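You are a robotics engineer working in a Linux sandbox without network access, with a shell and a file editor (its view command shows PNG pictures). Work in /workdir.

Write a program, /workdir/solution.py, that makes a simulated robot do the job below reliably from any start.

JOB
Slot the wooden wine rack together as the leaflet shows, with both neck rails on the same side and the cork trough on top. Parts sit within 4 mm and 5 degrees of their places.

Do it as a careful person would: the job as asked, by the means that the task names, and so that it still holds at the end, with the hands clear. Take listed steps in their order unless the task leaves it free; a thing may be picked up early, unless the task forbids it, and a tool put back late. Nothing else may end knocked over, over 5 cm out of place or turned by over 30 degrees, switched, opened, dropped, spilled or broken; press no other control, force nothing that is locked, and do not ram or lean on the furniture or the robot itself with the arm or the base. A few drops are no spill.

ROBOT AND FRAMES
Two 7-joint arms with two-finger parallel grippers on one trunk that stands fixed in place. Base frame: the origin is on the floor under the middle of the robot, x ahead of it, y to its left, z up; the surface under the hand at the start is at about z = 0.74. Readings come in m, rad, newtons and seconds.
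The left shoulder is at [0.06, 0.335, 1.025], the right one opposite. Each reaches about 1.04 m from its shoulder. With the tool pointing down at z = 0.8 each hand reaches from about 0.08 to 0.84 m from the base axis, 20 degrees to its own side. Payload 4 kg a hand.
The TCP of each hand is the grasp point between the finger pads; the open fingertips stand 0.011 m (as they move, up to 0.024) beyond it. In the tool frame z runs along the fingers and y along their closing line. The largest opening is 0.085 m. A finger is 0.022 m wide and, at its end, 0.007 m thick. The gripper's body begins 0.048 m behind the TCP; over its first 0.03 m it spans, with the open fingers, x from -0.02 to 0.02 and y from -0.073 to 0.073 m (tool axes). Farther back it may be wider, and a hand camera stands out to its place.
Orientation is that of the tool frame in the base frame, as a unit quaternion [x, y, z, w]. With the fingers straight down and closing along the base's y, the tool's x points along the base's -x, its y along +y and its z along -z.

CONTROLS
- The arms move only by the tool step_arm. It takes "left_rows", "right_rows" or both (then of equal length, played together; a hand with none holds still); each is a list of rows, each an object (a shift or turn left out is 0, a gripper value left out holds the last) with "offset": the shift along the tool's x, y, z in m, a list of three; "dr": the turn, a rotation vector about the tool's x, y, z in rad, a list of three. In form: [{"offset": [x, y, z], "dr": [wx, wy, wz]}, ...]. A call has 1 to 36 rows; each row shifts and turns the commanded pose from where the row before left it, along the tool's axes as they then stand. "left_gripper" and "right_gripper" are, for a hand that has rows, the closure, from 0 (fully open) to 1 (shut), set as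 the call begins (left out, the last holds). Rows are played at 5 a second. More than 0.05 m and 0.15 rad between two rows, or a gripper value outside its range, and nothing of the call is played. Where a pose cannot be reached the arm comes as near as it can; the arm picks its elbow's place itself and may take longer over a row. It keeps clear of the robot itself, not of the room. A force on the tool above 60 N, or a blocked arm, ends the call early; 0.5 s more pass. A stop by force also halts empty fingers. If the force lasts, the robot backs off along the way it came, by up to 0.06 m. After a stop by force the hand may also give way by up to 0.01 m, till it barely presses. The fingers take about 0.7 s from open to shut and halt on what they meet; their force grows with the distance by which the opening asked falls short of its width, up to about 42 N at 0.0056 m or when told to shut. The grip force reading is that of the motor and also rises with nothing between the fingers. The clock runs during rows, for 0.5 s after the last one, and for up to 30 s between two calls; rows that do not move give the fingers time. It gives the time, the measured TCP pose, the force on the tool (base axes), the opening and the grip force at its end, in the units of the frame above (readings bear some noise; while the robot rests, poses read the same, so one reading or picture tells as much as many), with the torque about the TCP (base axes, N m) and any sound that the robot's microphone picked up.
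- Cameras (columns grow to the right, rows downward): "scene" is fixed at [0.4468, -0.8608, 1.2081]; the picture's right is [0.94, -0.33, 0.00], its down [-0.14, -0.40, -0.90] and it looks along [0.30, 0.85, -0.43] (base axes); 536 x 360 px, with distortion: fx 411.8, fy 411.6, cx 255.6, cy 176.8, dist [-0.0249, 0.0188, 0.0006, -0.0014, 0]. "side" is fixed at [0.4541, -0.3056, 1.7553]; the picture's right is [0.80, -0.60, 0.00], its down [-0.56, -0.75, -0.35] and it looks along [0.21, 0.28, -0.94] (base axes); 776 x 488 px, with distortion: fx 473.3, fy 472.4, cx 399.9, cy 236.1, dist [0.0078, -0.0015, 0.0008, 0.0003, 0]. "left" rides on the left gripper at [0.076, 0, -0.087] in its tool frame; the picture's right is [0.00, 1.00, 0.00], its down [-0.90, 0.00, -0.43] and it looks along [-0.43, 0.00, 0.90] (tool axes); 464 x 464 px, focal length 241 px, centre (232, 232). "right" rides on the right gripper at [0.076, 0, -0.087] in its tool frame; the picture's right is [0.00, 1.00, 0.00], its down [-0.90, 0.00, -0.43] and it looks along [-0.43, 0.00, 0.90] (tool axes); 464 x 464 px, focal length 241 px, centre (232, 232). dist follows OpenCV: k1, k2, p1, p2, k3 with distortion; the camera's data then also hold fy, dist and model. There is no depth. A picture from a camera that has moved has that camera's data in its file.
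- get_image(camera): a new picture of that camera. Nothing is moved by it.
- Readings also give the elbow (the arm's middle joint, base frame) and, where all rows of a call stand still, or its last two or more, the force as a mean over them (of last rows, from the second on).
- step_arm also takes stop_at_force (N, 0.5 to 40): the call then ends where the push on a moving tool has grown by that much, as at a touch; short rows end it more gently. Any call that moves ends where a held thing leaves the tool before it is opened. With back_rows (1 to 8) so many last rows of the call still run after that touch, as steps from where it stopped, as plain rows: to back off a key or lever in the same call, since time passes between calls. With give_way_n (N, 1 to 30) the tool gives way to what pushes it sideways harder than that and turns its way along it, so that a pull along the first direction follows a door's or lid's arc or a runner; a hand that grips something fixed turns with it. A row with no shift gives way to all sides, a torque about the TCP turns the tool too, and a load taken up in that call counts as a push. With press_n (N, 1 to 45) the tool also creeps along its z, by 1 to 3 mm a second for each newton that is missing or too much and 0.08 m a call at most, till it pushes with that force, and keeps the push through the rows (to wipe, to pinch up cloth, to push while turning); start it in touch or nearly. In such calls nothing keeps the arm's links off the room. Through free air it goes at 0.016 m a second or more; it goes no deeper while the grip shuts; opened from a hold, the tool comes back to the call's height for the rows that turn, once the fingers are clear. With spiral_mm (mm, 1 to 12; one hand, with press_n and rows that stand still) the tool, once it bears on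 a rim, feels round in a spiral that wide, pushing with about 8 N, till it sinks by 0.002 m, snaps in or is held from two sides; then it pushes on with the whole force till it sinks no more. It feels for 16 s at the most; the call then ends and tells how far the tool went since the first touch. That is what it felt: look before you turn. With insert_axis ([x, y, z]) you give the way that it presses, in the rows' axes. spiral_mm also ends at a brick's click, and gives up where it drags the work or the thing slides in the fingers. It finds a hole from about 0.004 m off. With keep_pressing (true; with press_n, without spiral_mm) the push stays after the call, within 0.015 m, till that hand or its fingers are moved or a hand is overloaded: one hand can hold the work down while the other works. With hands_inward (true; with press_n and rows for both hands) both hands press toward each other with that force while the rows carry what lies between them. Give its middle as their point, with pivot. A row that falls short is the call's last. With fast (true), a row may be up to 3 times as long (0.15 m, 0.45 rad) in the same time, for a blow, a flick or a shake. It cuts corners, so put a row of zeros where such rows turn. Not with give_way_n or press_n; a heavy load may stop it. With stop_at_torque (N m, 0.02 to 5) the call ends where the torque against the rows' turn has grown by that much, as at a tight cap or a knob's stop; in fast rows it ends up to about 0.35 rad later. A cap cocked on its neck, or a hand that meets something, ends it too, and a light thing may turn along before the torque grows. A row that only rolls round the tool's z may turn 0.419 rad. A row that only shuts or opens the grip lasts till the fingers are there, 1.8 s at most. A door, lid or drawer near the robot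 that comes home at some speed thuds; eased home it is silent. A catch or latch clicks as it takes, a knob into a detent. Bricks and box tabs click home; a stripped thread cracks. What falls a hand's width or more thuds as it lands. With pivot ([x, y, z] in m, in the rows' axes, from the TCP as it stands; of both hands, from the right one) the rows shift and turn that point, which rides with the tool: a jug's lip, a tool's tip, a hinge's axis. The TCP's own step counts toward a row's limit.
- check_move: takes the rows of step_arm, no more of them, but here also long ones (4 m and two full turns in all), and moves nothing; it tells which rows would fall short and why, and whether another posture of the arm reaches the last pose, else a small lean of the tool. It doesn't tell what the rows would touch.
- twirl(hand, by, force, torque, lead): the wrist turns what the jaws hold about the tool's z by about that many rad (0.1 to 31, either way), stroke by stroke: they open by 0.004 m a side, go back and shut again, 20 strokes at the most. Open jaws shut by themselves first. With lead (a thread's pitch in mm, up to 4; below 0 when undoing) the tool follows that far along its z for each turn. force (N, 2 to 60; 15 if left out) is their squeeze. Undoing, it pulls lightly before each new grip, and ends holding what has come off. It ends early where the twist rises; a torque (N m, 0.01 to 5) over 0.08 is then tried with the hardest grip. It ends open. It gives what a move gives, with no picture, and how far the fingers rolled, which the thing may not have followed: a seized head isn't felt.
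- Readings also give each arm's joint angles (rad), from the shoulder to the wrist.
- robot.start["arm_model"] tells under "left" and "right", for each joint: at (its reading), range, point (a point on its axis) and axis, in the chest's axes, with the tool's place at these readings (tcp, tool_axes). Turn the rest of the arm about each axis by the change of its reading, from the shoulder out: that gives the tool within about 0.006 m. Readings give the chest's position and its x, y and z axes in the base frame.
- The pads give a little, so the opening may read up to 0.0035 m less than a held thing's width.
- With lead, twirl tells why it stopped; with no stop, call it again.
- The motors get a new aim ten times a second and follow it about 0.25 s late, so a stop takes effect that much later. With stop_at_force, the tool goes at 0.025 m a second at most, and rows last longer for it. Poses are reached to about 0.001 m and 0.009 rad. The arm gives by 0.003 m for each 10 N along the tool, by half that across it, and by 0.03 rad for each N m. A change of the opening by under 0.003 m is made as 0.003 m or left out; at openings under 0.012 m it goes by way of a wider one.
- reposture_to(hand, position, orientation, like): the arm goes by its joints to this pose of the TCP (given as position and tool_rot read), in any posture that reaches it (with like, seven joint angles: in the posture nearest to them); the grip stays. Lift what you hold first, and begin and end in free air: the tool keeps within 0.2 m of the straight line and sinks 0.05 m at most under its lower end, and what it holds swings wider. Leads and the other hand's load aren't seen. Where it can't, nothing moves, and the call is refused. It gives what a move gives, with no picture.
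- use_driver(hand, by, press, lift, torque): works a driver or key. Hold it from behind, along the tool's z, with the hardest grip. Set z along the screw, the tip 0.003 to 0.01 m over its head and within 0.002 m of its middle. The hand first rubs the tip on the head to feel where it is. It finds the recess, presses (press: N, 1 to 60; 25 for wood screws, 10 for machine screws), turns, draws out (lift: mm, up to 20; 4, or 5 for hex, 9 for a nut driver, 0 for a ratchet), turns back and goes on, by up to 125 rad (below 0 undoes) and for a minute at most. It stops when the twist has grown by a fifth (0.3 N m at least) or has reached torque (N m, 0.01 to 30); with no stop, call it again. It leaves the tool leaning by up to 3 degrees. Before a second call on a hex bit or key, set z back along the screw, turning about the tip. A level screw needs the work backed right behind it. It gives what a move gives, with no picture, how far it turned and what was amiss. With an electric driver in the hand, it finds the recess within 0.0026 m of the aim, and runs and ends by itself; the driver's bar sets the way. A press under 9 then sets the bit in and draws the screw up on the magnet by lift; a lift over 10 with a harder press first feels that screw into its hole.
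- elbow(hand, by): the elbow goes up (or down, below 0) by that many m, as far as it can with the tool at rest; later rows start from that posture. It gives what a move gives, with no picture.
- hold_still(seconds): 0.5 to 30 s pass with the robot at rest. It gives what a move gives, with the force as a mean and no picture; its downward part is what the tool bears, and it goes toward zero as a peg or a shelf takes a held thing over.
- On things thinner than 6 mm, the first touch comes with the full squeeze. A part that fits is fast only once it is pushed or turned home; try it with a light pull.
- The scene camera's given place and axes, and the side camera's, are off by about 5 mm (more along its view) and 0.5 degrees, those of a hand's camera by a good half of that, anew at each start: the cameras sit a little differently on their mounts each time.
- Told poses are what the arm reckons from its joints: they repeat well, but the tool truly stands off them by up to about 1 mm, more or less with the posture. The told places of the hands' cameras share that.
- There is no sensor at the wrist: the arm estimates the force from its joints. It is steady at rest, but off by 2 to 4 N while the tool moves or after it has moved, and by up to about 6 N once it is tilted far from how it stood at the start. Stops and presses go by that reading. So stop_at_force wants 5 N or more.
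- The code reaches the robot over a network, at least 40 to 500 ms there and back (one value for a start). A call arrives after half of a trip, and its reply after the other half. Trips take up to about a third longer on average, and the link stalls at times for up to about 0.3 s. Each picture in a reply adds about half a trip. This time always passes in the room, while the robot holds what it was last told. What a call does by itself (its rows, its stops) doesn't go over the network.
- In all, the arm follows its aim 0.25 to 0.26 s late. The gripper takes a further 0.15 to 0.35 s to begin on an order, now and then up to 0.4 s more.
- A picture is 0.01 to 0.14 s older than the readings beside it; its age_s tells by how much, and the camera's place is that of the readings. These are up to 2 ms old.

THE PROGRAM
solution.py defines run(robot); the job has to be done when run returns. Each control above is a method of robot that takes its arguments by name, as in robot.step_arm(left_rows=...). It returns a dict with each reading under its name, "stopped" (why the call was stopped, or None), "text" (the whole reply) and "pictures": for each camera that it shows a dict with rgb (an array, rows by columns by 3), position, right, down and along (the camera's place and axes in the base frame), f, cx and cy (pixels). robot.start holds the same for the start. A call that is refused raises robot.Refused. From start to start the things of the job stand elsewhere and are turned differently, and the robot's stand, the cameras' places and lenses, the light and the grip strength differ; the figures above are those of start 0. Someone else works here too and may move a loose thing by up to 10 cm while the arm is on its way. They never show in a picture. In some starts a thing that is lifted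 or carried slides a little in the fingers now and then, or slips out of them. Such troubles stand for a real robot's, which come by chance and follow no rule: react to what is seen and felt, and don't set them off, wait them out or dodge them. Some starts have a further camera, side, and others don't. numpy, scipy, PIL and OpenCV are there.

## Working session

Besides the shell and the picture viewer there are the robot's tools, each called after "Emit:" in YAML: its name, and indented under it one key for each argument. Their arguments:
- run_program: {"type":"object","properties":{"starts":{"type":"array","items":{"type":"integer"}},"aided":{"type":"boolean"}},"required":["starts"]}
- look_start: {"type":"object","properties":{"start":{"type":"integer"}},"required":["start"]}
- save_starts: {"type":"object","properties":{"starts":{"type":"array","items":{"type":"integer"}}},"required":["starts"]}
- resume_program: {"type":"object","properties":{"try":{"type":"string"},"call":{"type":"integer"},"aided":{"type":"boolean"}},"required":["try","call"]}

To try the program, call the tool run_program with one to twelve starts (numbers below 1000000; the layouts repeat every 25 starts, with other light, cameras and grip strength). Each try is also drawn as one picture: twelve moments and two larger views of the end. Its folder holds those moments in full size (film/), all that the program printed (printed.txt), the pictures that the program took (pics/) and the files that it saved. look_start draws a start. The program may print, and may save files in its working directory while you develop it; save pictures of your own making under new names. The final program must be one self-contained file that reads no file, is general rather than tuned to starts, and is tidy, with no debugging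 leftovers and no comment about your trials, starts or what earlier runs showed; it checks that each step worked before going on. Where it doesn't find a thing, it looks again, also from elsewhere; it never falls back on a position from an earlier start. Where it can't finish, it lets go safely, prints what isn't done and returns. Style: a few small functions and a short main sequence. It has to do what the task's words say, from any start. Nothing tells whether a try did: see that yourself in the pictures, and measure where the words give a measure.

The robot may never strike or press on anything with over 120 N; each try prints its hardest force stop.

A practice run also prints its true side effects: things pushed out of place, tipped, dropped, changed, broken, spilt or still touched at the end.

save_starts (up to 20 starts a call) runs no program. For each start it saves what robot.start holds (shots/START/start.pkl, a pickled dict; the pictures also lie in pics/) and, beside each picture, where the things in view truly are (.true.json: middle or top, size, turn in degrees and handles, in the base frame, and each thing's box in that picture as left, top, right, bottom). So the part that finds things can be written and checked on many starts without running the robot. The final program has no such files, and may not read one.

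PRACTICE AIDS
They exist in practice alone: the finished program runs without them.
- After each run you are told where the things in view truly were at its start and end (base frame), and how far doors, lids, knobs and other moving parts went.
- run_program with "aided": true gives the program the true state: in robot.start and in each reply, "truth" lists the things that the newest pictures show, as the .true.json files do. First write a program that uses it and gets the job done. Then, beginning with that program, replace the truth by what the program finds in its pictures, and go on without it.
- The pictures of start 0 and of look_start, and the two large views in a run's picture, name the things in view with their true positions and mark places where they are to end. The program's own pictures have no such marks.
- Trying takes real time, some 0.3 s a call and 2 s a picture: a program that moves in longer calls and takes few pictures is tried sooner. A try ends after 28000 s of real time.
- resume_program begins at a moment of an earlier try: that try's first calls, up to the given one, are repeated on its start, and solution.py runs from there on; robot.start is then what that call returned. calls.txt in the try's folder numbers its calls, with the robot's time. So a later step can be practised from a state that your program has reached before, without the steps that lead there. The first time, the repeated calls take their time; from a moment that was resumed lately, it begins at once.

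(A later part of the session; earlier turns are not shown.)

```bash
cd /workdir; cat dev/src/a_geometry.py dev/src/b_vision.py
```

```text
"""Slots the wooden wine rack together.

The parts are found by fitting their edges to the hand cameras' pictures. The plinth is set
askew between the other parts, so that its rails point to the left arm and its sides to the
right one. Each part is then picked up, measured together with the rack from both hands,
lowered into its notches and checked.
"""
import itertools
from collections import namedtuple
from contextlib import suppress
from functools import lru_cache

import cv2
import numpy as np
from scipy.spatial import cKDTree
from scipy.spatial.transform import Rotation

HANDS = ("left", "right")
OTHER = {"left": "right", "right": "left"}
UP, QUARTER = np.array([0.0, 0.0, 1.0]), np.pi / 2
TABLE_Z, BOARD_Z = 0.740, 0.749
FULL_OPENING, FINGER = 0.0853, 0.022
THICK, SLOT, SLOT_DEPTH, CHAMFER = 0.012, 0.0132, 0.012, 0.002
RAIL_AT, SIDE_AT, TROUGH_NOTCH, TROUGH_DEPTH = 0.085, 0.100, 0.0512, 0.008


# ------------------------------------------------------------------ frames

def frame(position=(0, 0, 0), turn=(0, 0, 0)):
    pose = np.eye(4)
    pose[:3, :3] = Rotation.from_rotvec(turn).as_matrix()
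    pose[:3, 3] = position
    return pose


def frames(positions, rotations):
    poses = np.tile(np.eye(4), (len(positions), 1, 1))
    poses[:, :3, :3], poses[:, :3, 3] = rotations.as_matrix(), positions
    return poses


def inverse(pose):
    return np.linalg.inv(pose)


def carry(pose, points):
    return np.asarray(points) @ pose[:3, :3].T + pose[:3, 3]


def step_between(a, b):
    """Shift and turn from pose a to pose b, in a's axes."""
    step = inverse(a) @ b
    return np.r_[step[:3, 3], Rotation.from_matrix(step[:3, :3]).as_rotvec()]


def gap(a, b):
    step = step_between(a, b)
    return np.linalg.norm(step[:3]), np.linalg.norm(step[3:])


def between(a, b, share):
    step = step_between(a, b) * share
    return a @ frame(step[:3], step[3:])


def shifted(pose, shift):
    return frame(shift) @ pose


def raised(pose, height):
    return shifted(pose, height * UP)


def backed(tool, distance):
    return tool @ frame((0, 0, -distance))


def heading(pose):
    return np.arctan2(pose[1, 0], pose[0, 0])


def level(position, yaw):
    return frame(position, yaw * UP)


def tool_pose(position, yaw, tilt):
    """Fingers down, then tilted forward along yaw (degrees), with the camera on the upper side."""
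    return level(position, np.radians(yaw)) @ frame(turn=(0, -np.radians(tilt), 0)) @ UPSIDE_DOWN


HALF_TURN, UPSIDE_DOWN = level((0, 0, 0), np.pi), frame(turn=(np.pi, 0, 0))


# ------------------------------------------------------------------ shapes

class Solid:
    """A union of prisms: outlines in the x-z plane, each drawn out from y0 to y1."""

    def __init__(self, prisms):
        self.prisms = [(np.array(outline, float), y0, y1) for outline, y0, y1 in prisms]
        corners = np.array([(x, y, z) for outline, *ys in self.prisms for x, z in outline for y in ys])
        self.low, self.high = corners.min(0), corners.max(0)
        self.boxes = [(np.insert(outline.min(0), 1, y0), np.insert(outline.max(0), 1, y1))
                      for outline, y0, y1 in self.prisms]

    def blocks(self, points, eye):
        """Which of the lines from the points to the eye pass through the solid."""
        rays = eye - points
        rays[np.abs(rays) < 1e-9] = 1e-9
        hidden = np.zeros(len(points), bool)
        for (outline, _, _), (low, high) in zip(self.prisms, self.boxes):
            ends = np.sort([(low - points) / rays, (high - points) / rays], axis=0)
            enter, leave = np.maximum(ends[0].max(1) - 1e-6, 0), np.minimum(ends[1].min(1) + 1e-6, 1)
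            near = np.flatnonzero((enter < leave) & ~hidden)
            if len(near):
                run = crossings(outline, points[near][:, ::2], rays[near][:, ::2])
                ahead = run > enter[near, None]
                hidden[near] = (ahead.sum(1) % 2 == 1) | (ahead & (run < leave[near, None])).any(1)
        return hidden

    def holds(self, points):
        inside = np.zeros(len(points), bool)
        for outline, y0, y1 in self.prisms:
            near = np.flatnonzero((points[:, 1] > y0) & (points[:, 1] < y1))
            run = crossings(outline, points[near][:, ::2], np.tile([0.37, 0.93], (len(near), 1)))
            inside[near] |= (run > 0).sum(1) % 2 == 1
        return inside

    def distance(self, points):
        """From each point to the nearest prism's box; below 0 inside it."""
        beyond = np.array([np.maximum(low - points, points - high) for low, high in self.boxes])
        return (np.linalg.norm(np.maximum(beyond, 0), axis=-1) + np.minimum(beyond.max(-1), 0)).min(0)

    def edge_points(self, spacing):
        """Points along the prisms' edges, with the edges' directions."""
        points, tangents = [], []
        for outline, y0, y1 in self.prisms:
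            for before, a, b in zip(np.roll(outline, 1, 0), outline, np.roll(outline, -1, 0)):
                lines = [((a[0], y, a[1]), (b[0], y, b[1])) for y in (y0, y1)]
                if (a - before) @ (b - a) < 0.85 * np.linalg.norm(a - before) * np.linalg.norm(b - a):
                    lines.append(((a[0], y0, a[1]), (a[0], y1, a[1])))
                for start, end in np.array(lines):
                    length = np.linalg.norm(end - start)
                    count = max(1, round(length / spacing))
                    points.append(start + np.outer((np.arange(count) + 0.5) / count, end - start))
                    tangents.append(np.tile((end - start) / length, (count, 1)))
        return np.vstack(points), np.vstack(tangents)


def crossings(outline, starts, rays):
    """How far along each ray it crosses each side of the outline (-1 where it doesn't)."""
    offset = outline[None] - starts[:, None]
    beside = offset[..., 0] * rays[:, None, 1] - offset[..., 1] * rays[:, None, 0]
    ahead = (offset * rays[:, None]).sum(2) / (rays ** 2).sum(1)[:, None]
    beside_next, ahead_next = np.roll(beside, -1, 1), np.roll(ahead, -1, 1)
    crossed = (beside > 0) != (beside_next > 0)
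    share = beside / np.where(crossed, beside - beside_next, 1)
    return np.where(crossed, ahead + share * (ahead_next - ahead), -1)


class Shape(Solid):
    """A kind of part, with the edges that a camera can see on it."""

    def __init__(self, prisms):
        super().__init__(prisms)
        points, tangents = self.edge_points(0.003)
        across = np.cross(tangents, (0.3, 0.5, 0.8))
        across /= np.linalg.norm(across, axis=1)[:, None]
        angles = np.linspace(0, 2 * np.pi, 24, endpoint=False)
        ring = np.cos(angles)[:, None, None] * across + np.sin(angles)[:, None, None] * np.cross(tangents, across)
        filled = self.holds((points + 0.0004 * ring).reshape(-1, 3)).reshape(24, -1)
        outward = -(ring * filled[..., None]).sum(0)
        real = (np.abs(filled.mean(0) - 0.5) > 0.1) & (filled.mean(0) < 0.9)
        self.points, self.tangents = points[real], tangents[real]
        self.outward = outward[real] / np.linalg.norm(outward[real], axis=1)[:, None]
        lengthwise = np.abs(self.tangents[:, 0]) > 0.95
        self.landmarks = np.concatenate([np.random.default_rng(0).choice(np.flatnonzero(group), 40, replace=False)
                                         for group in (lengthwise, ~lengthwise)])


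def notch(x, width=SLOT, depth=SLOT_DEPTH):
    half = [(width / 2 + CHAMFER, 0), (width / 2, CHAMFER), (width / 2, depth)]
    return [(x - a, d) for a, d in half] + [(x + a, d) for a, d in half[::-1]]


def scallop(x, width, depth):
    radius = (width ** 2 / 4 + depth ** 2) / (2 * depth)
    angles = np.linspace(-1, 1, 11) * np.arcsin(width / 2 / radius)
    return [(x + radius * np.sin(a), radius * np.cos(a) - radius + depth) for a in angles]


def plank(length, height, top=(), bottom=(), middle=0.0):
    """An outline with cuts, given as (x, depth) from left to right, in its top and bottom."""
    ends = [(-length / 2, 0)], [(length / 2, 0)]
    return ([(x, middle + height / 2 - d) for x, d in [*ends[0], *top, *ends[1]]]
            + [(x, middle - height / 2 + d) for x, d in [*ends[0], *bottom, *ends[1]][::-1]])


def slotted(length, height, slots_at, top, bottom=()):
    cuts = ([*notch(-slots_at), *between_slots, *notch(slots_at)] for between_slots in (top, bottom))
    return Shape([(plank(length, height, *cuts), -THICK / 2, THICK / 2)])


BAR = plank(0.210, 0.034, notch(-RAIL_AT) + notch(RAIL_AT))
TRAY = plank(0.236, 0.024, [(-0.113, 0), (-0.113, 0.017), (0.113, 0.017), (0.113, 0)])
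SHAPES = {
    "plinth": Shape([(BAR, -0.106, -0.094), (BAR, 0.094, 0.106),
                     (plank(0.140, 0.009, middle=-0.0125), -0.094, 0.094)]),
    "neck rail": slotted(0.240, 0.060, SIDE_AT, scallop(-0.046, 0.0325, 0.013) + scallop(0.046, 0.0325, 0.013)),
    "belly rail": slotted(0.240, 0.060, SIDE_AT, scallop(-0.046, 0.0725, 0.024) + scallop(0.046, 0.0725, 0.024)),
    "side": slotted(0.210, 0.112, RAIL_AT, *[notch(0, TROUGH_NOTCH, TROUGH_DEPTH)] * 2),
    "trough": Shape([(plank(0.236, 0.024), -0.025, -0.020), (plank(0.236, 0.024), 0.020, 0.025),
                     (TRAY, -0.020, 0.020)]),
    "rail holder": Shape([(plank(0.100, 0.012), -0.0127, -0.007), (plank(0.100, 0.012), 0.007, 0.0127)]),
    "side holder": Shape([(plank(0.130, 0.016), -0.0127, -0.007), (plank(0.130, 0.016), 0.007, 0.0127)]),
}
KIT = {"plinth": 1, "side": 4, "neck rail": 2, "belly rail": 2, "trough": 1}
RAIL_Z, SIDE_Z, TIER, TROUGH_Z = 0.023, 0.085, 0.124, 0.269
STEPS = [(kind, level((x, y, z + lift), yaw)) for lift in (0, TIER) for kind, x, y, z, yaw in (
    ("neck rail", RAIL_AT, 0, RAIL_Z, QUARTER), ("belly rail", -RAIL_AT, 0, RAIL_Z, QUARTER),
    ("side", 0, -SIDE_AT, SIDE_Z, 0), ("side", 0, SIDE_AT, SIDE_Z, 0))] + [("trough", level((0, 0, TROUGH_Z), QUARTER))]
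HAND_AXES = level((0, 0, 0), np.pi / 2)


def fingertip(opening):
    """How far the fingertips stand beyond the TCP."""
    return np.sqrt(0.0575 ** 2 - (opening / 2 - 0.0057) ** 2) - 0.033


@lru_cache
def hand_solid(opening, camera=True):
    """The gripper, the wrist and the camera, in HAND_AXES of the tool frame (x along the closing line)."""
    pad, tip, crank = opening / 2, fingertip(opening), -0.063 - 0.28 * opening
    knuckle = tip - 0.0445
    finger = [(pad, knuckle), (pad, tip), (pad + 0.007, tip), (pad + 0.013, knuckle + 0.007)]
    inner_link = [(pad + 0.001, knuckle + 0.005), (pad + 0.013, knuckle + 0.005), (0.020, -0.078), (0.007, -0.078)]
    outer_link = [(pad + 0.007, knuckle + 0.009), (pad + 0.029, knuckle - 0.003), (0.063 + 0.1 * opening, crank + 0.002),
                  (0.063 + 0.1 * opening, crank - 0.008), (0.030, -0.092), (0.015, -0.078)]
    prisms = [([(side * x, z) for x, z in outline], -width, width) for side in (-1, 1)
              for outline, width in ((finger, FINGER / 2), (inner_link, 0.0195), (outer_link, 0.0135))]
    prisms += [(plank(0.050, 0.040, middle=-0.097), -0.096, -0.056)] * camera
    return Solid(prisms + [(plank(0.045, 0.030, middle=-0.063), -0.020, 0.020),
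                           (plank(0.075, 0.080, middle=-0.115), -0.0375, 0.0375),
                           (plank(0.030, 0.033, middle=-0.100), 0.030, 0.054),
                           (plank(0.090, 0.220, middle=-0.245), -0.045, 0.045)])


Obstacle = namedtuple("Obstacle", "shape pose")
LEAFLET, WALL = Solid([([(0.17, 0), (2, 0), (2, 1), (0.17, 1)], -2, 2)]), Solid([(plank(4, 4), 0.2, 2)])


def hand_at(tool, opening, camera=True):
    return Obstacle(hand_solid(opening, camera), tool @ HAND_AXES)


class Part:
    def __init__(self, kind, pose):
        self.kind, self.shape, self.pose = kind, SHAPES[kind], pose

    @property
    def centre(self):
        return self.pose[:3, 3]

    @property
    def points(self):
        return carry(self.pose, self.shape.points)

    @property
    def upright(self):
        return self.pose[2, 2] > 0.999


# ------------------------------------------------------------------ fitting edges in pictures

class Unknown:
    """A pose that a fit may change, with how far it is likely to be off (m and rad, in its axes)."""

    def __init__(self, pose, spread):
        self.pose, self.prior, self.spread = pose, pose, np.array(spread, float)


def spread(shift, turn):
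    return [shift] * 3 + [turn] * 3


class View:
    """A hand camera's picture, with the camera's pose and the hands that may be in the way."""

    def __init__(self, picture, mount, hands):
        self.told = frame(picture["position"])
        self.told[:3, :3] = Rotation.from_matrix(
            np.column_stack([picture[axis] for axis in ("right", "down", "along")])).as_matrix()
        self.image = (picture["rgb"].astype(np.float32) + 40) ** 2
        self.focal, self.centre = picture["f"], np.array([picture["cx"], picture["cy"]]) - 0.5
        self.mount, self.hands = mount, hands
        self.wobble = Unknown(np.eye(4), spread(0.0006, 0.0015))

    @property
    def pose(self):
        return self.told @ self.mount.pose @ self.wobble.pose

    def project(self, points):
        local = carry(inverse(self.pose), points)
        return self.centre + self.focal * local[..., :2] / np.maximum(local[..., 2:], 0.01)

    def sees(self, points, parts=()):
        pixels = self.project(points)
        seen = ((pixels > 4) & (pixels < np.array(self.image.shape[1::-1]) - 5)).all(1)
        for thing in [*self.hands, *parts]:
            index, to_local = np.flatnonzero(seen), inverse(thing.pose)
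            seen[index] = ~thing.shape.blocks(carry(to_local, points[index]), carry(to_local, self.pose[:3, 3]))
        return seen

    def edges_of(self, part, parts):
        """The part's visible edge points (in its own frame), their pixels and their normals."""
        shape = part.shape
        seen = self.sees(carry(part.pose, shape.points + 0.0003 * shape.outward), parts)
        points, tangents = shape.points[seen], shape.tangents[seen]
        pixels = self.project(carry(part.pose, points))
        along = self.project(carry(part.pose, points + 0.003 * tangents)) - pixels
        length = np.linalg.norm(along, axis=1) + 1e-9
        normals = along[:, ::-1] * (-1, 1) / length[:, None]
        keep = length > 0.7
        return points[keep], pixels[keep], normals[keep]

    def steps_near(self, pixels, normals, reach):
        """The three strongest colour steps along each normal: their offsets and strengths."""
        offsets = np.arange(-reach - 1.5, reach + 1.6, 0.5)
        line = pixels[:, None] + offsets[None, :, None] * normals[:, None]
        colours = sum(cv2.remap(self.image, (line + side * normals[:, None, ::-1] * (-1, 1)).astype(np.float32),
                                None, cv2.INTER_LINEAR, borderMode=cv2.BORDER_REPLICATE) for side in (-1.2, 0, 1.2))
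        slope = np.linalg.norm(colours[:, 3:] + colours[:, 2:-1] - colours[:, 1:-2] - colours[:, :-3], axis=2)
        before, here, after = slope[:, :-2], slope[:, 1:-1], slope[:, 2:]
        brightness = (colours[:, 2:-3] + colours[:, 3:-2]).mean(2)
        peaks = np.where((here > before) & (here >= after), here, 0) / (2 * brightness)
        places = offsets[2:-3] + 0.25 + 0.25 * (before - after) / np.minimum(before - 2 * here + after, -1e-6)
        best = np.argsort(-peaks, axis=1)[:, :3]
        return np.take_along_axis(places, best, 1), np.take_along_axis(peaks, best, 1)


def locate_camera(views, tool):
    """Shifts a camera's mount to where its pictures, the last taken at this tool pose, show the bright flanks of the open pads."""
    view, best = views[-1], np.zeros(3)
    view.mount.pose, grey = np.eye(4), np.mean([np.log(view.image.mean(2)) for view in views], axis=0)
    rim = [(u, v) for u in (-1, 1) for v in np.linspace(-0.9, 0.9, 10)] + [(u, v) for u in (-0.5, 0, 0.5) for v in (-1, 1)]
    rims = [carry(tool, [(FINGER / 2, side * (0.0465 + u * (0.0027 + out)), -0.0098 + v * (0.0175 + out))
                         for u, v in rim for side in (-1, 1)]) for out in (-0.001, 0.001)]
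    for step in 0.001, 0.0002:
        shifts = best + step * np.mgrid[-15:16, -15:16, -15:16].reshape(3, -1).T
        pixels = (view.project(points - (shifts @ view.told[:3, :3].T)[:, None]) for points in rims)
        inside, outside = (cv2.remap(grey, at.astype(np.float32), None, cv2.INTER_LINEAR) for at in pixels)
        best = shifts[np.tanh(inside - outside).sum(1).argmax()]
    view.mount.pose = view.mount.prior = frame(best)


def crowded(pixels, normals):
    """Edge points that have a second edge running so close by that the two blur into one."""
    a, b = cKDTree(pixels).query_pairs(4.0, output_type="ndarray").T
    apart = np.abs(((pixels[a] - pixels[b]) * normals[a]).sum(1))
    close = (apart > 0.6) & (apart < 2.2) & (np.abs((normals[a] * normals[b]).sum(1)) > 0.93)
    return np.isin(np.arange(len(pixels)), np.r_[a[close], b[close]])


def match_edges(view, part, parts, reach):
    points, pixels, normals = view.edges_of(part, parts)
    if len(points) < 5:
        return None
    offsets, strengths = view.steps_near(pixels, normals, reach)
    trust = np.clip((strengths - 0.02) / 0.10, 0, 1) * (strengths / (strengths[:, :1] + 1e-6)) ** 0.5
    trust *= np.where(crowded(pixels, normals), 0.15, 1)[:, None]
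    return points, normals, (pixels * normals).sum(1)[:, None] + offsets, trust


def edge_equations(view, part, body, match, scale):
    """Weighted residuals and their slopes by the body's pose and by the camera's."""
    points, normals, found, trust = match
    to_camera = inverse(view.pose)
    local = carry(to_camera @ part.pose, points)
    ray = local[:, :2] / local[:, 2:]
    misses = found - ((view.centre + view.focal * ray) * normals).sum(1)[:, None]
    weights = trust / (1 + (misses / scale) ** 2) ** 2
    chosen = np.arange(len(points)), weights.argmax(1)
    slope = view.focal / local[:, 2:] * np.c_[normals, -(ray * normals).sum(1)]
    in_body = slope @ (to_camera @ body.pose)[:3, :3]
    by_body = np.c_[in_body, np.cross(carry(inverse(body.pose) @ part.pose, points), in_body)]
    return misses[chosen], weights[chosen], by_body, -np.c_[slope, np.cross(local, slope)]


def fit(views, groups, others=(), reaches=(6, 4, 2.5), cameras=()):
    """Moves each group of parts, as one body, till its edges lie on those of the pictures.

    groups holds pairs of a list of parts and the spread of its pose. others only hide things.
    cameras are those of the views' wobbles and mounts that are to be fitted along."""
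    bodies = [Unknown(parts[0].pose, group_spread) for parts, group_spread in groups]
    members = [(part, body, inverse(body.pose) @ part.pose) for (parts, _), body in zip(groups, bodies) for part in parts]
    everything = list({*others, *(part for part, _, _ in members)})
    unknowns = bodies + list(cameras)
    columns = {unknown: 6 * i + np.arange(6) for i, unknown in enumerate(unknowns)}
    for reach in reaches:
        matches = [(view, part, body, match_edges(view, part, everything, reach)) for view in views for part, body, _ in members]
        for scale in reach * np.array([0.7, 0.5, 0.4, 0.3]):
            stiffness = np.concatenate([unknown.spread for unknown in unknowns]) ** -2.0
            normal = np.diag(stiffness)
            pull = -stiffness * np.concatenate([step_between(u.prior, u.pose) for u in unknowns])
            for view, part, body, match in matches:
                if match:
                    misses, weights, by_body, by_camera = edge_equations(view, part, body, match, scale)
                    moved = [u for u in (body, view.wobble, view.mount) if u in columns]
                    slopes = np.hstack([by_body, by_camera, by_camera][:len(moved)])
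                    index = np.concatenate([columns[u] for u in moved])
                    normal[np.ix_(index, index)] += slopes.T @ (weights[:, None] * slopes)
                    pull[index] += slopes.T @ (weights * misses)
            for unknown, step in zip(unknowns, np.linalg.solve(normal, pull).reshape(-1, 6)):
                unknown.pose = unknown.pose @ frame(step[:3], step[3:])
            for part, body, place in members:
                part.pose = body.pose @ place


def agreement(views, part, others=()):
    """The share of the part's visible edges that the pictures show, and how many points that rests on."""
    hits = []
    for view in views:
        _, pixels, normals = view.edges_of(part, list({part, *others}))
        if len(pixels):
            offsets, strengths = view.steps_near(pixels, normals, 2.5)
            hits += list(((np.abs(offsets) < 1.0) & (strengths > np.maximum(0.05, 0.4 * strengths[:, :1]))).any(1))
    return (np.mean(hits) if hits else 0.0), len(hits)
```

```bash
cd /workdir; cat dev/src/c_search.py dev/src/d_arms.py
```

```text
# ------------------------------------------------------------------ searching for parts

RANDOM = np.random.default_rng(0)
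RESTING = [0.01, 0.01, 0.0003, 0.001, 0.001, 0.05]
ANY_WAY, NUDGED = spread(0.01, 0.1), spread(0.003, 0.03)


def edge_field(view, known):
    """Each pixel's edge direction, as the cosine and sine of twice its angle, where nothing known explains it;
    and, as a third layer, where no known thing would hide an edge."""
    smooth = cv2.GaussianBlur(np.log(view.image) / 16, (0, 0), 0.7)
    field = ((cv2.Sobel(smooth, -1, 0, 1) - 1j * cv2.Sobel(smooth, -1, 1, 0)) ** 2).sum(2)
    field /= np.abs(field) + 0.04 ** 2
    grid = np.mgrid[2:field.shape[0]:4, 2:field.shape[1]:4].T.swapaxes(0, 1)[..., ::-1]
    far = carry(view.pose, np.c_[(grid.reshape(-1, 2) - view.centre) / view.focal, np.ones(grid.size // 2)])
    free, bare = (cv2.resize(cv2.erode(view.sees(far, things).reshape(grid.shape[:2]).astype(np.float32), None), field.shape[::-1])
                  for things in ([], known))
    for part in known:
        _, pixels, normals = view.edges_of(part, known)
        strokes = pixels[:, None] + np.array([[-1.5], [1.5]]) * normals[:, None, ::-1] * (-1, 1)
        cv2.polylines(free, np.round(strokes).astype(np.int32), False, 0, 3)
    return np.dstack([field.real * free, field.imag * free, bare]).astype(np.float32)


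def blurred(field, blur):
    """The edges, widened and set off against their surroundings; the third layer is the cost of finding none."""
    edges = cv2.GaussianBlur(field[..., :2], (0, 0), blur) - cv2.GaussianBlur(field[..., :2], (0, 0), 4 * blur)
    return np.dstack([edges, field[..., 2] * 0.08 / blur])


def edge_scores(view, field, shape, poses):
    """How well the shape's lengthwise edges, and its other ones, follow the picture's in each of the poses."""
    pick = shape.landmarks
    points, tangents, outward = (a[pick].T.astype(np.float32) for a in (shape.points, shape.tangents, shape.outward))
    local = (inverse(view.pose) @ poses).astype(np.float32)
    turns, places = np.ascontiguousarray(local[:, :3, :3].swapaxes(0, 1)), local[:, :3, 3].T[..., None]
    x, y, z = turns @ points + places
    dx, dy, dz = turns @ tangents
    eye = -(turns * places).sum(0)
    facing = eye @ outward - (points * outward).sum(0) > -0.5 * z
    z = np.maximum(z, 0.01)
    x, y = x / z, y / z
    dx, dy = dx - x * dz, dy - y * dz
    focal, (column, row) = np.float32(view.focal), view.centre.astype(np.float32)
    found = cv2.remap(field, focal * x + column, focal * y + row, cv2.INTER_NEAREST)
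    along = found[..., 0] * (dx * dx - dy * dy) + found[..., 1] * 2 * dx * dy
    return (facing * (along / (dx * dx + dy * dy + 0.02) - found[..., 2])).reshape(len(poses), 2, -1).sum(2)


def jiggled(poses, sizes):
    steps = RANDOM.normal(size=(len(poses), 6)) * sizes
    return poses @ frames(steps[:, :3], Rotation.from_rotvec(steps[:, 3:]))


def best_distinct(poses, scores):
    """The indices of the poses, best first, without those that are much like a better one."""
    order = np.argsort(-scores)
    cells = np.round(np.c_[poses[:, :3, 3] / 0.008, np.abs(poses[:, :3, 0]) * 6, poses[:, 2, 1:3] * 2])[order]
    return order[np.sort(np.unique(cells @ RANDOM.random(8), return_index=True)[1])]


def likely_poses(views, known, shape, poses, free):
    """Lets the best of the guessed poses climb towards the pictures' edges, ever more sharply."""
    plain = [edge_field(view, known) for view in views]
    sizes = np.r_[np.ones(3), 1 / np.hypot(np.roll(shape.high, 1), np.roll(shape.high, 2))] * free

    def scores(poses):
        both = np.vstack([sum(edge_scores(view, field, shape, poses[i:i + 1000]) for view, field in zip(views, fields))
                          for i in range(0, len(poses), 1000)])
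        return both.min(1) + 0.1 * both.sum(1)

    for blur, keep, rounds in (3.0, 3000, 12), (2.0, 1000, 25), (1.2, 300, 40):
        fields = [blurred(field, blur) for field in plain]
        best = scores(poses)
        order = best_distinct(poses, best)[:keep]
        poses, best = poses[order], best[order]
        for _ in range(rounds):
            tried = jiggled(poses, 0.001 * blur * sizes)
            new = scores(tried)
            poses[new > best], best = tried[new > best], np.maximum(best, new)
    return poses[best_distinct(poses, best)]


def alike(a, b, shift, turn):
    """Whether two poses of a part are about the same; every part looks the same turned end for end."""
    return np.linalg.norm(a[:3, 3] - b[:3, 3]) < shift and min(gap(a, b)[1], gap(a, b @ HALF_TURN)[1]) < turn


def overlap(part, other):
    return other.shape.holds(carry(inverse(other.pose) @ part.pose, part.shape.points - 0.003 * part.shape.outward)).sum() > 5


def mixed(count, *choices):
    """Random numbers, each from one of several normal distributions (mean, size)."""
    draws = np.array([mean + size * RANDOM.normal(size=count) for mean, size in choices])
    return draws[RANDOM.integers(len(choices), size=count), np.arange(count)]


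def standing_guesses(shape, count=100000):
    """Random poses in which the shape stands anywhere in front of the robot."""
    places = np.c_[RANDOM.uniform((0.55, -0.65), (0.90, 0.50), (count, 2)), np.full(count, BOARD_Z - shape.low[2])]
    return frames(places, Rotation.from_euler("z", mixed(count, (0, 0.06), (0, 2))[:, None]))


def fallen_guesses(part, count=200000):
    """Random poses in which a lost part may have come to rest, most of them near its last place."""
    yaw = heading(part.pose) + mixed(count, (0, 0.05), (0, 0.2), (0, 2))
    pitch = mixed(count, (0, 0), (0, 0.02), (0, 0.25))
    roll = mixed(count, (0, 0), (0, 0.6), (0, 2), (QUARTER, 0.2), (-QUARTER, 0.2))
    turns = Rotation.from_euler("ZYX", np.c_[yaw, pitch, roll])
    drop = max(part.points[:, 2].min() - BOARD_Z, 0.06)
    lowest = BOARD_Z + mixed(count, (0, 0), (0, 0), (0.003, 0.009), (0.003, 0.009), (0.6 * drop, 0.4 * drop))
    places = part.centre[:2] + mixed(count, (0.03, 0), (0.07, 0))[:, None] * RANDOM.normal(size=(count, 2))
    return frames(np.c_[places, lowest + np.abs(turns.as_matrix()[:, 2]) @ part.shape.high], turns)


def evidence(views, part, others):
    share, points = agreement(views, part, others)
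    return (share - 0.4) * np.sqrt(points)


def candidates(views, known, kind, guesses, freedom):
    """Parts of this kind, and their lookalikes, fitted to the edges that the known things leave over."""
    def possible(part):
        return part.points[:, 2].min() > TABLE_Z - 0.004 and not any(overlap(part, other) for other in known)

    def ranked(parts):
        return sorted(itertools.islice(filter(possible, parts), 40), key=lambda part: -evidence(views, part, known))

    def fitted(pose):
        part = Part(kind, pose)
        fit(views, [([part], freedom)], known, reaches=(5, 4, 3, 2.5))
        return part

    free = np.array(freedom) > spread(0.004, 0.04)
    rough = ranked(Part(kind, pose) for pose in likely_poses(views, known, SHAPES[kind], guesses, free))
    found = ranked(fitted(part.pose) for part in rough[:6])
    if found:  # Edges may have been taken for their neighbours.
        near = [found[0].pose @ frame(way * shift) for shift in 0.005 * np.eye(3)[free[:3]] for way in (-1, 1)]
        near += list(jiggled(np.tile(found[0].pose, (6, 1, 1)), [0.002, 0.004, 0.004, 0.25, 0.02, 0.02])) * free.all()
        found = ranked(found + [fitted(pose) for pose in near])
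        found += ranked(fitted(part.pose @ UPSIDE_DOWN) for part in found[:2] * free.all())
    return [Part(twin, part.pose) for part in found for twin in KIT if twin[-4:] == kind[-4:]]


# ------------------------------------------------------------------ what is known of the work

class Scene:
    """The parts that have been found, the holders they came in, and the parts that went missing."""

    def __init__(self):
        self.parts, self.holders, self.lost, self.setbacks = [], [], [], 0

    def around(self, *parts):
        return [other for other in self.parts + self.holders if other not in parts]

    def obstacles(self, *parts):
        """The leaflet stands right behind the work, and to its left there may be a wall or a door."""
        corner = frame(np.max([holder.centre for holder in self.holders] or [(9, 9, 0)], axis=0) * (1, 1, 0))
        return self.around(*parts) + [Obstacle(solid, corner) for solid in (LEAFLET, WALL)]

    def of_kind(self, kind):
        return [part for part in self.parts if part.kind == kind]

    def missing(self):
        return [kind for kind, count in KIT.items() if len(self.of_kind(kind)) < count]

    @property
    def plinth(self):
        return self.of_kind("plinth")[0]

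    def seated(self, kind, place):
        return [part for plinth in self.of_kind("plinth") for part in self.of_kind(kind)
                if alike(part.pose, plinth.pose @ place, 0.003, 0.05)]

    def rack(self, without=None):
        seated = [part for step in STEPS for part in self.seated(*step) if part is not without]
        return self.of_kind("plinth") + seated

    def lose(self, part):
        if part in self.parts:
            self.parts.remove(part)
            self.lost.append(part)

    def refit(self, views, cameras):
        """Fits the known parts to the pictures, and gives up those that aren't seen and bear none that is."""
        rack = self.rack()
        groups = [[part] for part in self.parts if part not in rack] + [rack] * bool(rack)
        if groups:
            bodies = [(group, RESTING if group[0].upright else NUDGED) for group in groups]
            fit(views, bodies, self.holders, (6, 4, 3, 2.5, 2.5), cameras)
        seen = {part: agreement(views, part, self.around()) for part in self.parts}
        top = max((part.centre[2] for part in rack if seen[part][0] >= 0.6), default=0)
        for part, (share, points) in seen.items():
            if share < 0.6 and points > 100 and not (part in rack and part.centre[2] < top - 0.01):
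                self.lose(part)

    def search(self, views, freedom):
        """Adds those of the missing parts that the pictures clearly show."""
        found = []
        for kind in self.missing():
            fallen = [fallen_guesses(part) for part in self.lost if part.kind == kind and freedom is ANY_WAY]
            guesses = np.concatenate([standing_guesses(SHAPES[kind])] + fallen[-2:])
            found += candidates(views, self.around(), kind, guesses, freedom)
        for part in sorted(found, key=lambda part: -evidence(views, part, self.around())):
            if (part.kind in self.missing() and evidence(views, part, self.around()) > 4
                    and not any(overlap(part, other) for other in self.around())):
                self.parts.append(part)
                if part.kind == "side" and part.pose[2, 2] < 0:  # A side is the same either way up.
                    part.pose = part.pose @ UPSIDE_DOWN

    def update(self, views, mounts):
        """The first pictures, where all parts still stand, also calibrate the cameras' mounts."""
        first = not self.holders
        cameras = [view.wobble for view in views] + (mounts if first else [])
        self.refit(views, cameras)
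        for freedom in (RESTING, RESTING, ANY_WAY) if first else (ANY_WAY, ANY_WAY):
            if self.missing():
                self.search(views, freedom)
                self.refit(views, cameras)
        self.lost = [part for part in self.lost if part.kind in self.missing()]

    def note_holders(self):
        for part in self.parts:
            kind = part.kind[-4:] + " holder"
            if kind in SHAPES and part.upright:
                self.holders.append(Part(kind, level((*part.centre[:2], BOARD_Z + SHAPES[kind].high[2]), heading(part.pose))))


# ------------------------------------------------------------------ the arms

SHOULDERS = {"left": np.array([0.06, 0.335, 1.025]), "right": np.array([0.06, -0.335, 1.025])}
WRIST, CAMERA = np.array([0, 0, -0.31]), np.array([0.076, 0, -0.087])
UPPER_ARM, FOREARM = 0.421, 0.314
REST = {"left": tool_pose((0.58, 0.30, 1.18), 0, 20), "right": tool_pose((0.58, -0.42, 1.18), 0, 20)}
JOINT_SIGNS = {"left": np.array([-1, 1, 1, 1, 1, 1, 1]), "right": np.array([1, 1, -1, 1, -1, 1, -1])}


def elbow_up(hand, tool):
    """Where the elbow is at its highest for this tool pose, and the normal of the arm's plane."""
    wrist = carry(tool, WRIST) - SHOULDERS[hand]
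    reach, across = np.linalg.norm(wrist), np.cross(UP, wrist) / np.linalg.norm(wrist[:2])
    along = (UPPER_ARM ** 2 - FOREARM ** 2 + reach ** 2) / (2 * reach)
    height = np.sqrt(max(UPPER_ARM ** 2 - along ** 2, 0))
    return SHOULDERS[hand] + (along * wrist + height * np.cross(wrist, across)) / reach, across


def stretch_left(hand, tool):
    return UPPER_ARM + FOREARM - 0.005 - np.linalg.norm(carry(tool, WRIST) - SHOULDERS[hand])


def ease(hand, tool):
    """Below 0 where the arm is stretched or folded up, or its wrist overbent or wound up; small where the wrist is straight."""
    elbow, across = elbow_up(hand, tool)
    wrist = carry(tool, WRIST)
    reach, forearm = np.linalg.norm(wrist - SHOULDERS[hand]), (wrist - elbow) / np.linalg.norm(wrist - elbow)
    bend, camera_side = tool[:3, 2] @ np.cross(across, forearm), tool[:3, 0] @ (np.cross(across, UP) + UP)
    return min(UPPER_ARM + FOREARM - 0.01 - reach, reach - 0.31, elbow[0] - SHOULDERS[hand][0],
               0.05 * max(bend + 0.4, 0.1) ** 2, 0.1 * (tool[:3, 2] @ forearm + 0.3), 0.1 * (camera_side + 0.55))


def posture(hand, tool, near):
    """The joint angles for a tool pose, with the elbow up and the wrist flipped whichever way is nearer to the given ones."""
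    (elbow, across), wrist = elbow_up(hand, tool), carry(tool, WRIST)
    swing = np.arctan2(-across[0], across[1])
    upper, fore = (np.arctan2(link @ np.cross(across, UP), link[2]) for link in (elbow - SHOULDERS[hand], wrist - elbow))
    angles = (Rotation.from_euler("ZY", (swing, fore)).inv() * Rotation.from_matrix((tool @ HALF_TURN)[:3, :3])).as_euler("ZYZ")
    flipped = (angles - np.copysign((np.pi, 0, np.pi), angles)) * (1, -1, 1)
    return min((np.r_[swing, upper, 0, fore - upper, way] * JOINT_SIGNS[hand] for way in (angles, flipped)),
               key=lambda joints: np.linalg.norm((joints - near)[4:] * (1, 2.5, 0.7)) + 20 * (np.abs(joints).max() > 2.8))


def swing(hand, start, goal, joints, stride):
    """The postures and tool poses of the arm as it turns its joints evenly, stride rad at a time, from start to goal."""
    first = posture(hand, start, joints)
    last = posture(hand, goal, first * (1, 1, 1, 1, 0.3, 1, 0.3))
    postures = np.linspace(first, last, int(np.abs(last - first).max() / stride) + 2)
    angles = postures * JOINT_SIGNS[hand]
    upper = Rotation.from_euler("ZYZ", angles[:, :3])
    fore = upper * Rotation.from_euler("Y", angles[:, 3:4])
    tool = fore * Rotation.from_euler("ZYZ", angles[:, 4:])
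    return postures, frames(SHOULDERS[hand] + upper.apply(UPPER_ARM * UP) + fore.apply(FOREARM * UP) - tool.apply(WRIST), tool) @ HALF_TURN


def poses_along(start, path, stride):
    poses = [start]
    for goal in path:
        origin = poses[-1]
        shift, turn = gap(origin, goal)
        count = max(1, int(np.ceil(max(shift, 0.3 * turn) / stride - 1e-6)))
        poses += [between(origin, goal, (i + 1) / count) for i in range(count)]
    return poses


def rows_through(poses):
    steps = [step_between(a, b) for a, b in zip(poses, poses[1:])]
    return [{"offset": step[:3].tolist(), "dr": step[3:].tolist()} for step in steps]


def closure(opening):
    return float(np.clip(1 - opening / FULL_OPENING, 0, 1))


class Arms:
    """The robot's two hands, their commanded poses and their cameras."""

    def __init__(self, robot):
        self.robot, self.reading = robot, robot.start
        self.aims = {hand: self.pose(hand) for hand in HANDS}
        self.mounts = {hand: Unknown(np.eye(4), spread(0.002, 0.006)) for hand in HANDS}

    def pose(self, hand):
        return frame(self.reading[hand + "_position"], Rotation.from_quat(self.reading[hand + "_tool_rot"]).as_rotvec())

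    def opening(self, hand):
        return self.reading[hand + "_opening"]

    def joints(self, hand):
        return np.array(self.reading[hand + "_joint angles"])

    def arrived(self, hand, goal):
        shift, turn = gap(goal, self.pose(hand))
        there = not self.reading["stopped"] and shift < 0.006 and turn < 0.04
        self.aims[hand] = between(goal, self.pose(hand), 0.25 if there else 1)
        return there

    def move(self, hand, path, stride=0.04, opening=None, force=None):
        """Goes through the poses of the path, stride a row; tells whether the tool got to its end."""
        poses = poses_along(self.aims[hand], path, stride)
        options = {} if force is None else {"stop_at_force": force}
        if opening is not None:
            options[hand + "_gripper"] = closure(opening)
        for first in range(0, len(poses) - 1, 35):
            leg = poses[first:first + 36]
            self.reading = self.robot.step_arm(**{hand + "_rows": rows_through(leg + leg[-1:])}, **options)
            if not self.arrived(hand, leg[-1]):
                return False
        return True

    def grip(self, hand, opening):
        self.reading = self.robot.step_arm(**{hand + "_rows": [{}], hand + "_gripper": closure(opening)})

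    def swing(self, hand, goal):
        """Goes to the goal by the joints, so that the elbow stays up, off the room, and the wrist far from its ends."""
        postures, tools = swing(hand, self.aims[hand], goal, self.joints(hand), 0.8)
        for joints, tool in zip(postures[1:], tools[1:]):
            try:
                self.reading = self.robot.reposture_to(hand=hand, position=tool[:3, 3].tolist(), like=joints.tolist(),
                                                       orientation=Rotation.from_matrix(tool[:3, :3]).as_quat().tolist())
            except self.robot.Refused:
                self.move(hand, [tool], 0.01, force=12)
            if not self.arrived(hand, tool):
                return False
        return True

    def sweep(self, hand, goal):
        """Tool poses that span the hand's way to the goal."""
        start = self.aims[hand]
        return [start, *swing(hand, raised(start, max(goal[2, 3] - start[2, 3], 0)), goal, self.joints(hand), 0.1)[1]]

    def look(self, hand):
        picture = self.robot.get_image(camera=hand)["pictures"][hand]
        return View(picture, self.mounts[hand], [hand_at(self.pose(h), self.opening(h), h != hand) for h in HANDS])


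# ------------------------------------------------------------------ keeping clear

@lru_cache
def hand_points(opening):
    """Points on the gripper, the wrist and the camera, in the tool frame."""
    return carry(HAND_AXES, hand_solid(opening).edge_points(0.008)[0])


def swept(points, poses):
    return np.vstack([carry(pose, points) for pose in poses])


def clearance(points, parts, floor=BOARD_Z):
    """How near the points come to the parts or to the surface under them."""
    return min([points[:, 2].min() - floor] + [part.shape.distance(carry(inverse(part.pose), points)).min() for part in parts])


def route(hand, start, goal, joints, points, things):
    """The lowest poses over start and goal between which the arm can swing with these points (in the tool frame)
    clear of the things, or else the least bad ones; and how near the points come to anything in that swing."""
    options = []
    for height in min(start[2, 3], goal[2, 3]) + np.arange(0, 0.4, 0.015):
        over = [raised(pose, height - pose[2, 3]) if height > pose[2, 3] else pose for pose in (start, goal)]
        if options and min(stretch_left(hand, pose) for pose in over) < 0:
            break
        across = swept(points, swing(hand, *over, joints, 0.05)[1])
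        upright = swept(points, poses_along(start, over[:1], 0.03) + poses_along(goal, over[1:], 0.03))
        gaps = np.array([[clearance(cloud, [thing]) for thing in things] for cloud in (across, upright)])
        options.append((np.maximum([[0.018], [0]] - gaps, 0).sum(), over, gaps[0].min()))
        if gaps[0].min() > 0.018:
            break
    return min(options, key=lambda option: option[0])[1:]


def arm_line(hand, tool):
    """Points along the arm, from the shoulder to the gripper and on to its camera."""
    corners = np.array([SHOULDERS[hand], elbow_up(hand, tool)[0], *carry(tool, [WRIST, 0.1 * WRIST, CAMERA * (0.6, 1, 1)])])
    return np.linspace(corners[:-1], corners[1:], 10).reshape(-1, 3)


def arms_apart(hand, tools, other_tools):
    """The least room between this arm and the other one, each at any of its tool poses."""
    own, other = (np.vstack([arm_line(*way) for way in itertools.product([side], poses)])
                  for side, poses in ((hand, tools), (OTHER[hand], other_tools)))
    return cKDTree(own).query(other)[0].min() - 0.13


def looking_at(target, yaw, tilt, distance):
    """The tool pose that shows the target in the free, upper part of its camera's picture."""
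    tool = tool_pose((0, 0, 0), yaw, tilt)
    return shifted(tool, target - carry(tool, CAMERA + (0, 0, distance)))
```

```bash
cd /workdir; cat dev/src/e_plan.py
```

```text
# ------------------------------------------------------------------ planning

Grasp = namedtuple("Grasp", "pose width opening cost")
Move = namedtuple("Move", "hand part grasp goal")
RACK_YAW = np.radians(60)
GRIP_DEPTH = {"plinth": 0.023, "neck rail": 0.044, "belly rail": 0.044, "side": 0.048, "trough": 0.021}
OVERVIEW = {
    "left": [((0.60, 0.15, 1.10), 0, 25), ((0.69, 0.08, 0.96), -30, 38), ((0.65, 0.22, 0.96), 35, 18), ((0.60, 0.24, 0.98), -10, 32)],
    "right": [((0.60, -0.30, 1.10), 0, 25), ((0.66, -0.36, 0.98), -45, 25), ((0.66, -0.26, 0.98), 60, 45), ((0.62, -0.22, 0.98), 10, 33)],
}


def grasps(kind, roll, places, tilts, depths):
    """Grasps, in the part's frame, from the side that is on top when it is rolled by so many quarter turns."""
    shape, turn = SHAPES[kind], frame(turn=(-roll * QUARTER, 0, 0))
    _, half, top = np.abs(carry(turn, shape.high))
    width = THICK if kind == "plinth" else 2 * half
    points, found = hand_points(width + 0.012), []
    for (x, y), yaw, tilt, depth in itertools.product(places, (0, 180), tilts, depths):
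        corner = tool_pose((x, y, top - depth), yaw, tilt)
        pose = turn @ corner @ frame((FINGER / 2, 0, -fingertip(width)))
        if width < 0.07 and shape.distance(carry(pose, points[points[:, 2] < -0.04])).min() > 0.001:
            found.append(Grasp(pose, width, width + 0.012, 0.0003 * abs(tilt - 30) + max(depths) - depth + 0.1 * abs(x)))
    return found


def top_grasps(kind):
    """The grasps for putting a part in: by its faces from above, over its middle; the plinth by a bar."""
    places = [(0, -SIDE_AT), (0, SIDE_AT)] if kind == "plinth" else [(0, 0)]
    return grasps(kind, 0, places, range(10, 51, 5), GRIP_DEPTH[kind] - np.arange(0, 0.017, 0.004))


def end_grasps(kind):
    """Grasps by the faces near an end, which leave the middle free for the other hand."""
    depth = min(GRIP_DEPTH[kind], 0.035)
    return [grasp for roll in (0, 2) for grasp in grasps(kind, roll, [(-0.08, 0), (0.08, 0)], (0, 20, 40, 60), [depth])]


def pinches(kind):
    """Grasps for a part that lies flat: across its width, or by a top corner with one finger in a notch."""
    found = [grasp for roll in (-1, 1) for grasp in grasps(kind, roll, [(-0.08, 0), (0, 0), (0.08, 0)], (0, 15, 30), (0.017, 0.0105))]
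    end, _, top = SHAPES[kind].high
    wall, depth = (TROUGH_NOTCH / 2, TROUGH_DEPTH) if kind == "side" else (SIDE_AT + SLOT / 2, SLOT_DEPTH)
    for way, face, tilt, under in itertools.product((-1, 1), (-1, 1), (30, 60, 90), (0.010, 0.0045) * (kind != "trough")):
        rise = min((THICK / 2 + under) * np.tan(np.radians(tilt)), FINGER * np.sin(np.radians(tilt)))
        corner = tool_pose((way * (end + wall) / 2, -face * under, top - depth + 0.0015 + rise), -90 * face, tilt)
        pose = corner @ frame((-FINGER / 2, 0, -fingertip(end - wall)))
        found += [Grasp(tool, end - wall, end - wall + 0.0055, 0.07 - 0.0002 * tilt - under) for tool in (pose, pose @ HALF_TURN)]
    return found


def room(scene, hand, tools, opening, part=None, floor=BOARD_Z):
    """How freely the hand and its forearm stand at these poses."""
    forearm = np.linspace(carry(tools[0], WRIST), elbow_up(hand, tools[0])[0], 8)
    return min(clearance(swept(hand_points(opening), tools), scene.obstacles(part), floor), clearance(forearm, scene.around(part)) - 0.06)


def holds(scene, part, poses, choices):
    """The ways in which a hand can hold the part in one of these poses, with how easy they are, best first."""
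    far_hand = None if part is scene.plinth else HANDS[int(part.centre[1] > scene.plinth.centre[1])]
    floor, found = min(BOARD_Z, part.points[:, 2].min()), []
    for hand, grasp, pose in itertools.product(HANDS, choices, poses):
        tool = pose @ grasp.pose
        comfort = min(ease(hand, tool), ease(hand, raised(tool, 0.045)), 0.04)
        space = comfort > 0 and room(scene, hand, [backed(tool, back) for back in (0, 0.02, 0.05)], grasp.opening, part, floor)
        if space > 0.001:
            score = comfort + 4 * min(space, 0.004) - grasp.cost - 0.05 * (hand == far_hand)
            found.append((score, Move(hand, part, grasp, pose)))
    return sorted(found, key=lambda hold: -hold[0])


def direct_move(scene, part, goal):
    """The easiest way for one hand to take the part to the goal, either way round; an empty list if there is none.
    The more setbacks there have been in a row, the more the choice is left to chance."""
    choices = top_grasps(part.kind)
    starts = {(move.hand, id(move.grasp)): score for score, move in holds(scene, part, [part.pose], choices)}
    moves = [(min(score, starts[move.hand, id(move.grasp)]), move) for score, move in holds(scene, part, [goal, goal @ HALF_TURN], choices)
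             if (move.hand, id(move.grasp)) in starts and gap(part.pose, move.goal)[1] < 2]
    return [max(moves, key=lambda move: move[0] + RANDOM.normal(0, 0.003 * max(scene.setbacks - 1, 0)))[1]] if moves else []


def side_by_side(a, b):
    """Whether two hands can come to, hold and leave the same part with these grasps."""
    return all(clearance(swept(hand_points(one.opening + 0.02), [backed(one.pose, back) for back in (0, 0.04, 0.08)]),
                         [hand_at(other.pose, other.opening)], -1) > 0.015 for one, other in ((a, b), (b, a)))


def meeting(scene, giver, start, taker):
    """A pose in free air beside the rack where the part can pass from one hand to the other; None if none is found."""
    def way_free(move, other):
        beside = [Part(part.kind, pose), hand_at(pose @ other.grasp.pose, other.grasp.opening)]
        ready = backed(pose @ move.grasp.pose, 0.1)
        return (room(scene, move.hand, [pose @ move.grasp.pose, ready], FULL_OPENING, part) > 0.02
                and arms_apart(move.hand, [pose @ move.grasp.pose], [REST[other.hand]]) > 0.02
                and route(move.hand, REST[move.hand], ready, 0, hand_points(FULL_OPENING)[::3], scene.obstacles(part) + beside)[1] > 0.018)

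    def detour(hand, *ends):
        places = swing(hand, *ends, 0, 0.3)[1][:, :3, 3]
        return np.linalg.norm(np.diff(places, axis=0), axis=1).sum() - np.linalg.norm(places[-1] - places[0])

    part, options = giver.part, []
    side = np.sign(part.centre[1] - scene.plinth.centre[1])
    loaded = np.vstack([hand_points(giver.grasp.width), carry(inverse(giver.grasp.pose), part.shape.points)])[::3]
    for _ in range(1000):
        tool = frame(turn=(*RANDOM.uniform(-1.2, 1.2, 2), 0)) @ tool_pose((0, 0, 0), RANDOM.uniform(-130, 130), 0)
        pose = tool @ inverse(giver.grasp.pose)
        pose[:3, 3] = scene.plinth.centre + RANDOM.uniform((-0.08, 0.1, 0.15), (0.02, 0.25, 0.4)) * (1, side, 1)
        score = min(ease(move.hand, backed(pose @ move.grasp.pose, back)) for move in (giver, taker) for back in (0, 0.1))
        if score > 0.012:
            wide = (detour(giver.hand, start @ giver.grasp.pose, pose @ giver.grasp.pose)
                    + detour(taker.hand, REST[taker.hand], pose @ taker.grasp.pose))
            options += [(min(score, 0.04) - 0.05 * wide - 0.05 * pose[2, 3], pose)] * bool(wide < 0.45)
    for _, pose in sorted(options, key=lambda option: -option[0])[:20]:
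        if (clearance(carry(pose, part.shape.points), scene.obstacles(part)) > 0.04 and way_free(giver, taker) and way_free(taker, giver)
                and route(giver.hand, start @ giver.grasp.pose, pose @ giver.grasp.pose, 0, loaded, scene.obstacles(part))[1] > 0.018):
            return pose


def relay(scene, part, goal):
    """Moves that take a fallen part from hand to hand until it is held as for putting it in; an empty list if none are found."""
    middles = end_grasps(part.kind)
    starts = holds(scene, part, [part.pose], top_grasps(part.kind)[::5] + middles + pinches(part.kind))
    ends = holds(scene, part, [goal, goal @ HALF_TURN], top_grasps(part.kind))
    for tries in range(300 * bool(starts and ends)):
        first, last = (options[RANDOM.integers(min(len(options), 2 + tries // 8))][1] for options in (starts, ends))
        middle = Move(OTHER[first.hand], part, middles[RANDOM.integers(len(middles))], None)
        chain, moves, pose = [first] + [middle] * (first.hand == last.hand) + [last], [], part.pose
        if all(side_by_side(giver.grasp, taker.grasp) for giver, taker in zip(chain, chain[1:])):
            for giver, taker in zip(chain, chain[1:]):
                pose = meeting(scene, giver, pose, taker)
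                if pose is None:
                    break
                moves.append(giver._replace(goal=pose))
            else:
                return moves + [last]
    return []


def parking(scene, move, tool, held, origin):
    """A tool pose from which to put the held part down: standing beside a holder, else as it was found, else just near there."""
    hand, part, grasp, _ = move
    others = [other for other in scene.parts if other is not part]
    spots = [holder.pose @ frame((0, y, part.shape.high[2] - holder.shape.high[2])) @ turn for holder in scene.holders
             if holder.kind[:4] == part.kind[-4:] for y in (-0.024, 0.024) for turn in (np.eye(4), HALF_TURN)]
    spots = [spot for spot in spots if clearance(carry(spot, part.shape.points), others, 0) > 0.021]
    for spot in sorted(spots, key=lambda spot: -ease(hand, spot @ inverse(held))) + [origin]:
        low = raised(spot, 0.005) @ inverse(held)
        if ease(hand, low) > 0 and room(scene, hand, [low], grasp.opening, part, TABLE_Z) > 0:
            return raised(low, 0.025)
    return shifted(tool, (origin - tool @ held)[:3, 3] * (1, 1, 0))


def lookout(scene, hand, goal, busy):
    """A pose from which the hand sees a face of the part at its goal, clear of the other hand's poses."""
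    normal = goal[:2, 1] * np.sign(goal[:2, 1] @ (goal[:2, 3] - SHOULDERS[hand][:2]))
    facing = np.degrees(np.arctan2(normal[1], normal[0]))
    options = itertools.product(range(-80, 81, 10), (44, 38, 32, 26), (0.28, 0.32, 0.36, 0.42, 0.5))
    for turn, tilt, distance in sorted(options, key=lambda o: -np.cos(np.radians(o[0])) * o[1] / o[2]):
        tool = looking_at(goal[:3, 3] + 0.015 * UP, facing + turn, tilt, distance)
        if ease(hand, tool) > 0.015 and arms_apart(hand, [tool], busy) > 0.04 and room(scene, hand, [tool], FULL_OPENING) > 0.03:
            return tool
    return REST[hand]


def viewpoints(scene, hand, target):
    """Up to four poses from which the hand has the target in sight, near it and from unlike directions."""
    def in_sight(tool):
        ends = np.array([target + 0.03 * UP, carry(tool, CAMERA)])
        return clearance(np.linspace(*ends, 40), scene.rack(), 0) > 0.005

    tools = [looking_at(target, *way) for way in RANDOM.uniform((-100, 5, 0.25), (100, 45, 0.45), (400, 3))]
    tools = [tool for tool in tools if ease(hand, tool) > 0.015 and arms_apart(hand, [tool], [REST[OTHER[hand]]]) > 0.04
             and in_sight(tool) and room(scene, hand, [tool], FULL_OPENING) > 0.04]
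    chosen = []
    for _ in range(4 * bool(tools)):
        chosen.append(max(tools, key=lambda tool: min([1] + [np.linalg.norm(tool[:3, 2] - other[:3, 2]) for other in chosen])
                          - 2 * np.linalg.norm(carry(tool, CAMERA) - target)))
    return sorted(chosen, key=heading)


def close_looks(scene, hand):
    """Viewpoints round the last places of the lost parts on this hand's side, or else round the rack."""
    side = 1 if hand == "left" else -1
    targets = [np.r_[part.centre[:2], BOARD_Z + 0.03] for part in scene.lost[-2:]] or [scene.rack()[-1].centre]
    return [tool for target in targets if side * (target[1] - scene.plinth.centre[1]) > -0.12 for tool in viewpoints(scene, hand, target)]


def overview(scene, hand):
    """Viewpoints over this hand's half of the table, a little different each time."""
    clear = max([0] + [part.points[:, 2].max() for part in scene.parts + scene.lost]) + 0.09
    return [tool_pose(np.maximum(position + RANDOM.uniform(-0.015, 0.015, 3), (-1, -1, clear)), yaw + RANDOM.uniform(-6, 6), tilt)
            for position, yaw, tilt in OVERVIEW[hand]]


def building_site(scene):
    """Where the plinth is to stand: midway between the holders, not too far off, and turned so that
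    its rails point to the left arm and its sides to the right one."""
    plinth = scene.plinth
    nearest = [min((holder.centre for holder in scene.holders if holder.kind == kind), key=lambda at: abs(at[1] - plinth.centre[1]))
               for kind in ("rail holder", "side holder")]
    x, y, _ = np.mean(nearest, axis=0)
    return level((x - np.clip(x - 0.68, 0.004, 0.03), y, plinth.centre[2]), RACK_YAW)
```

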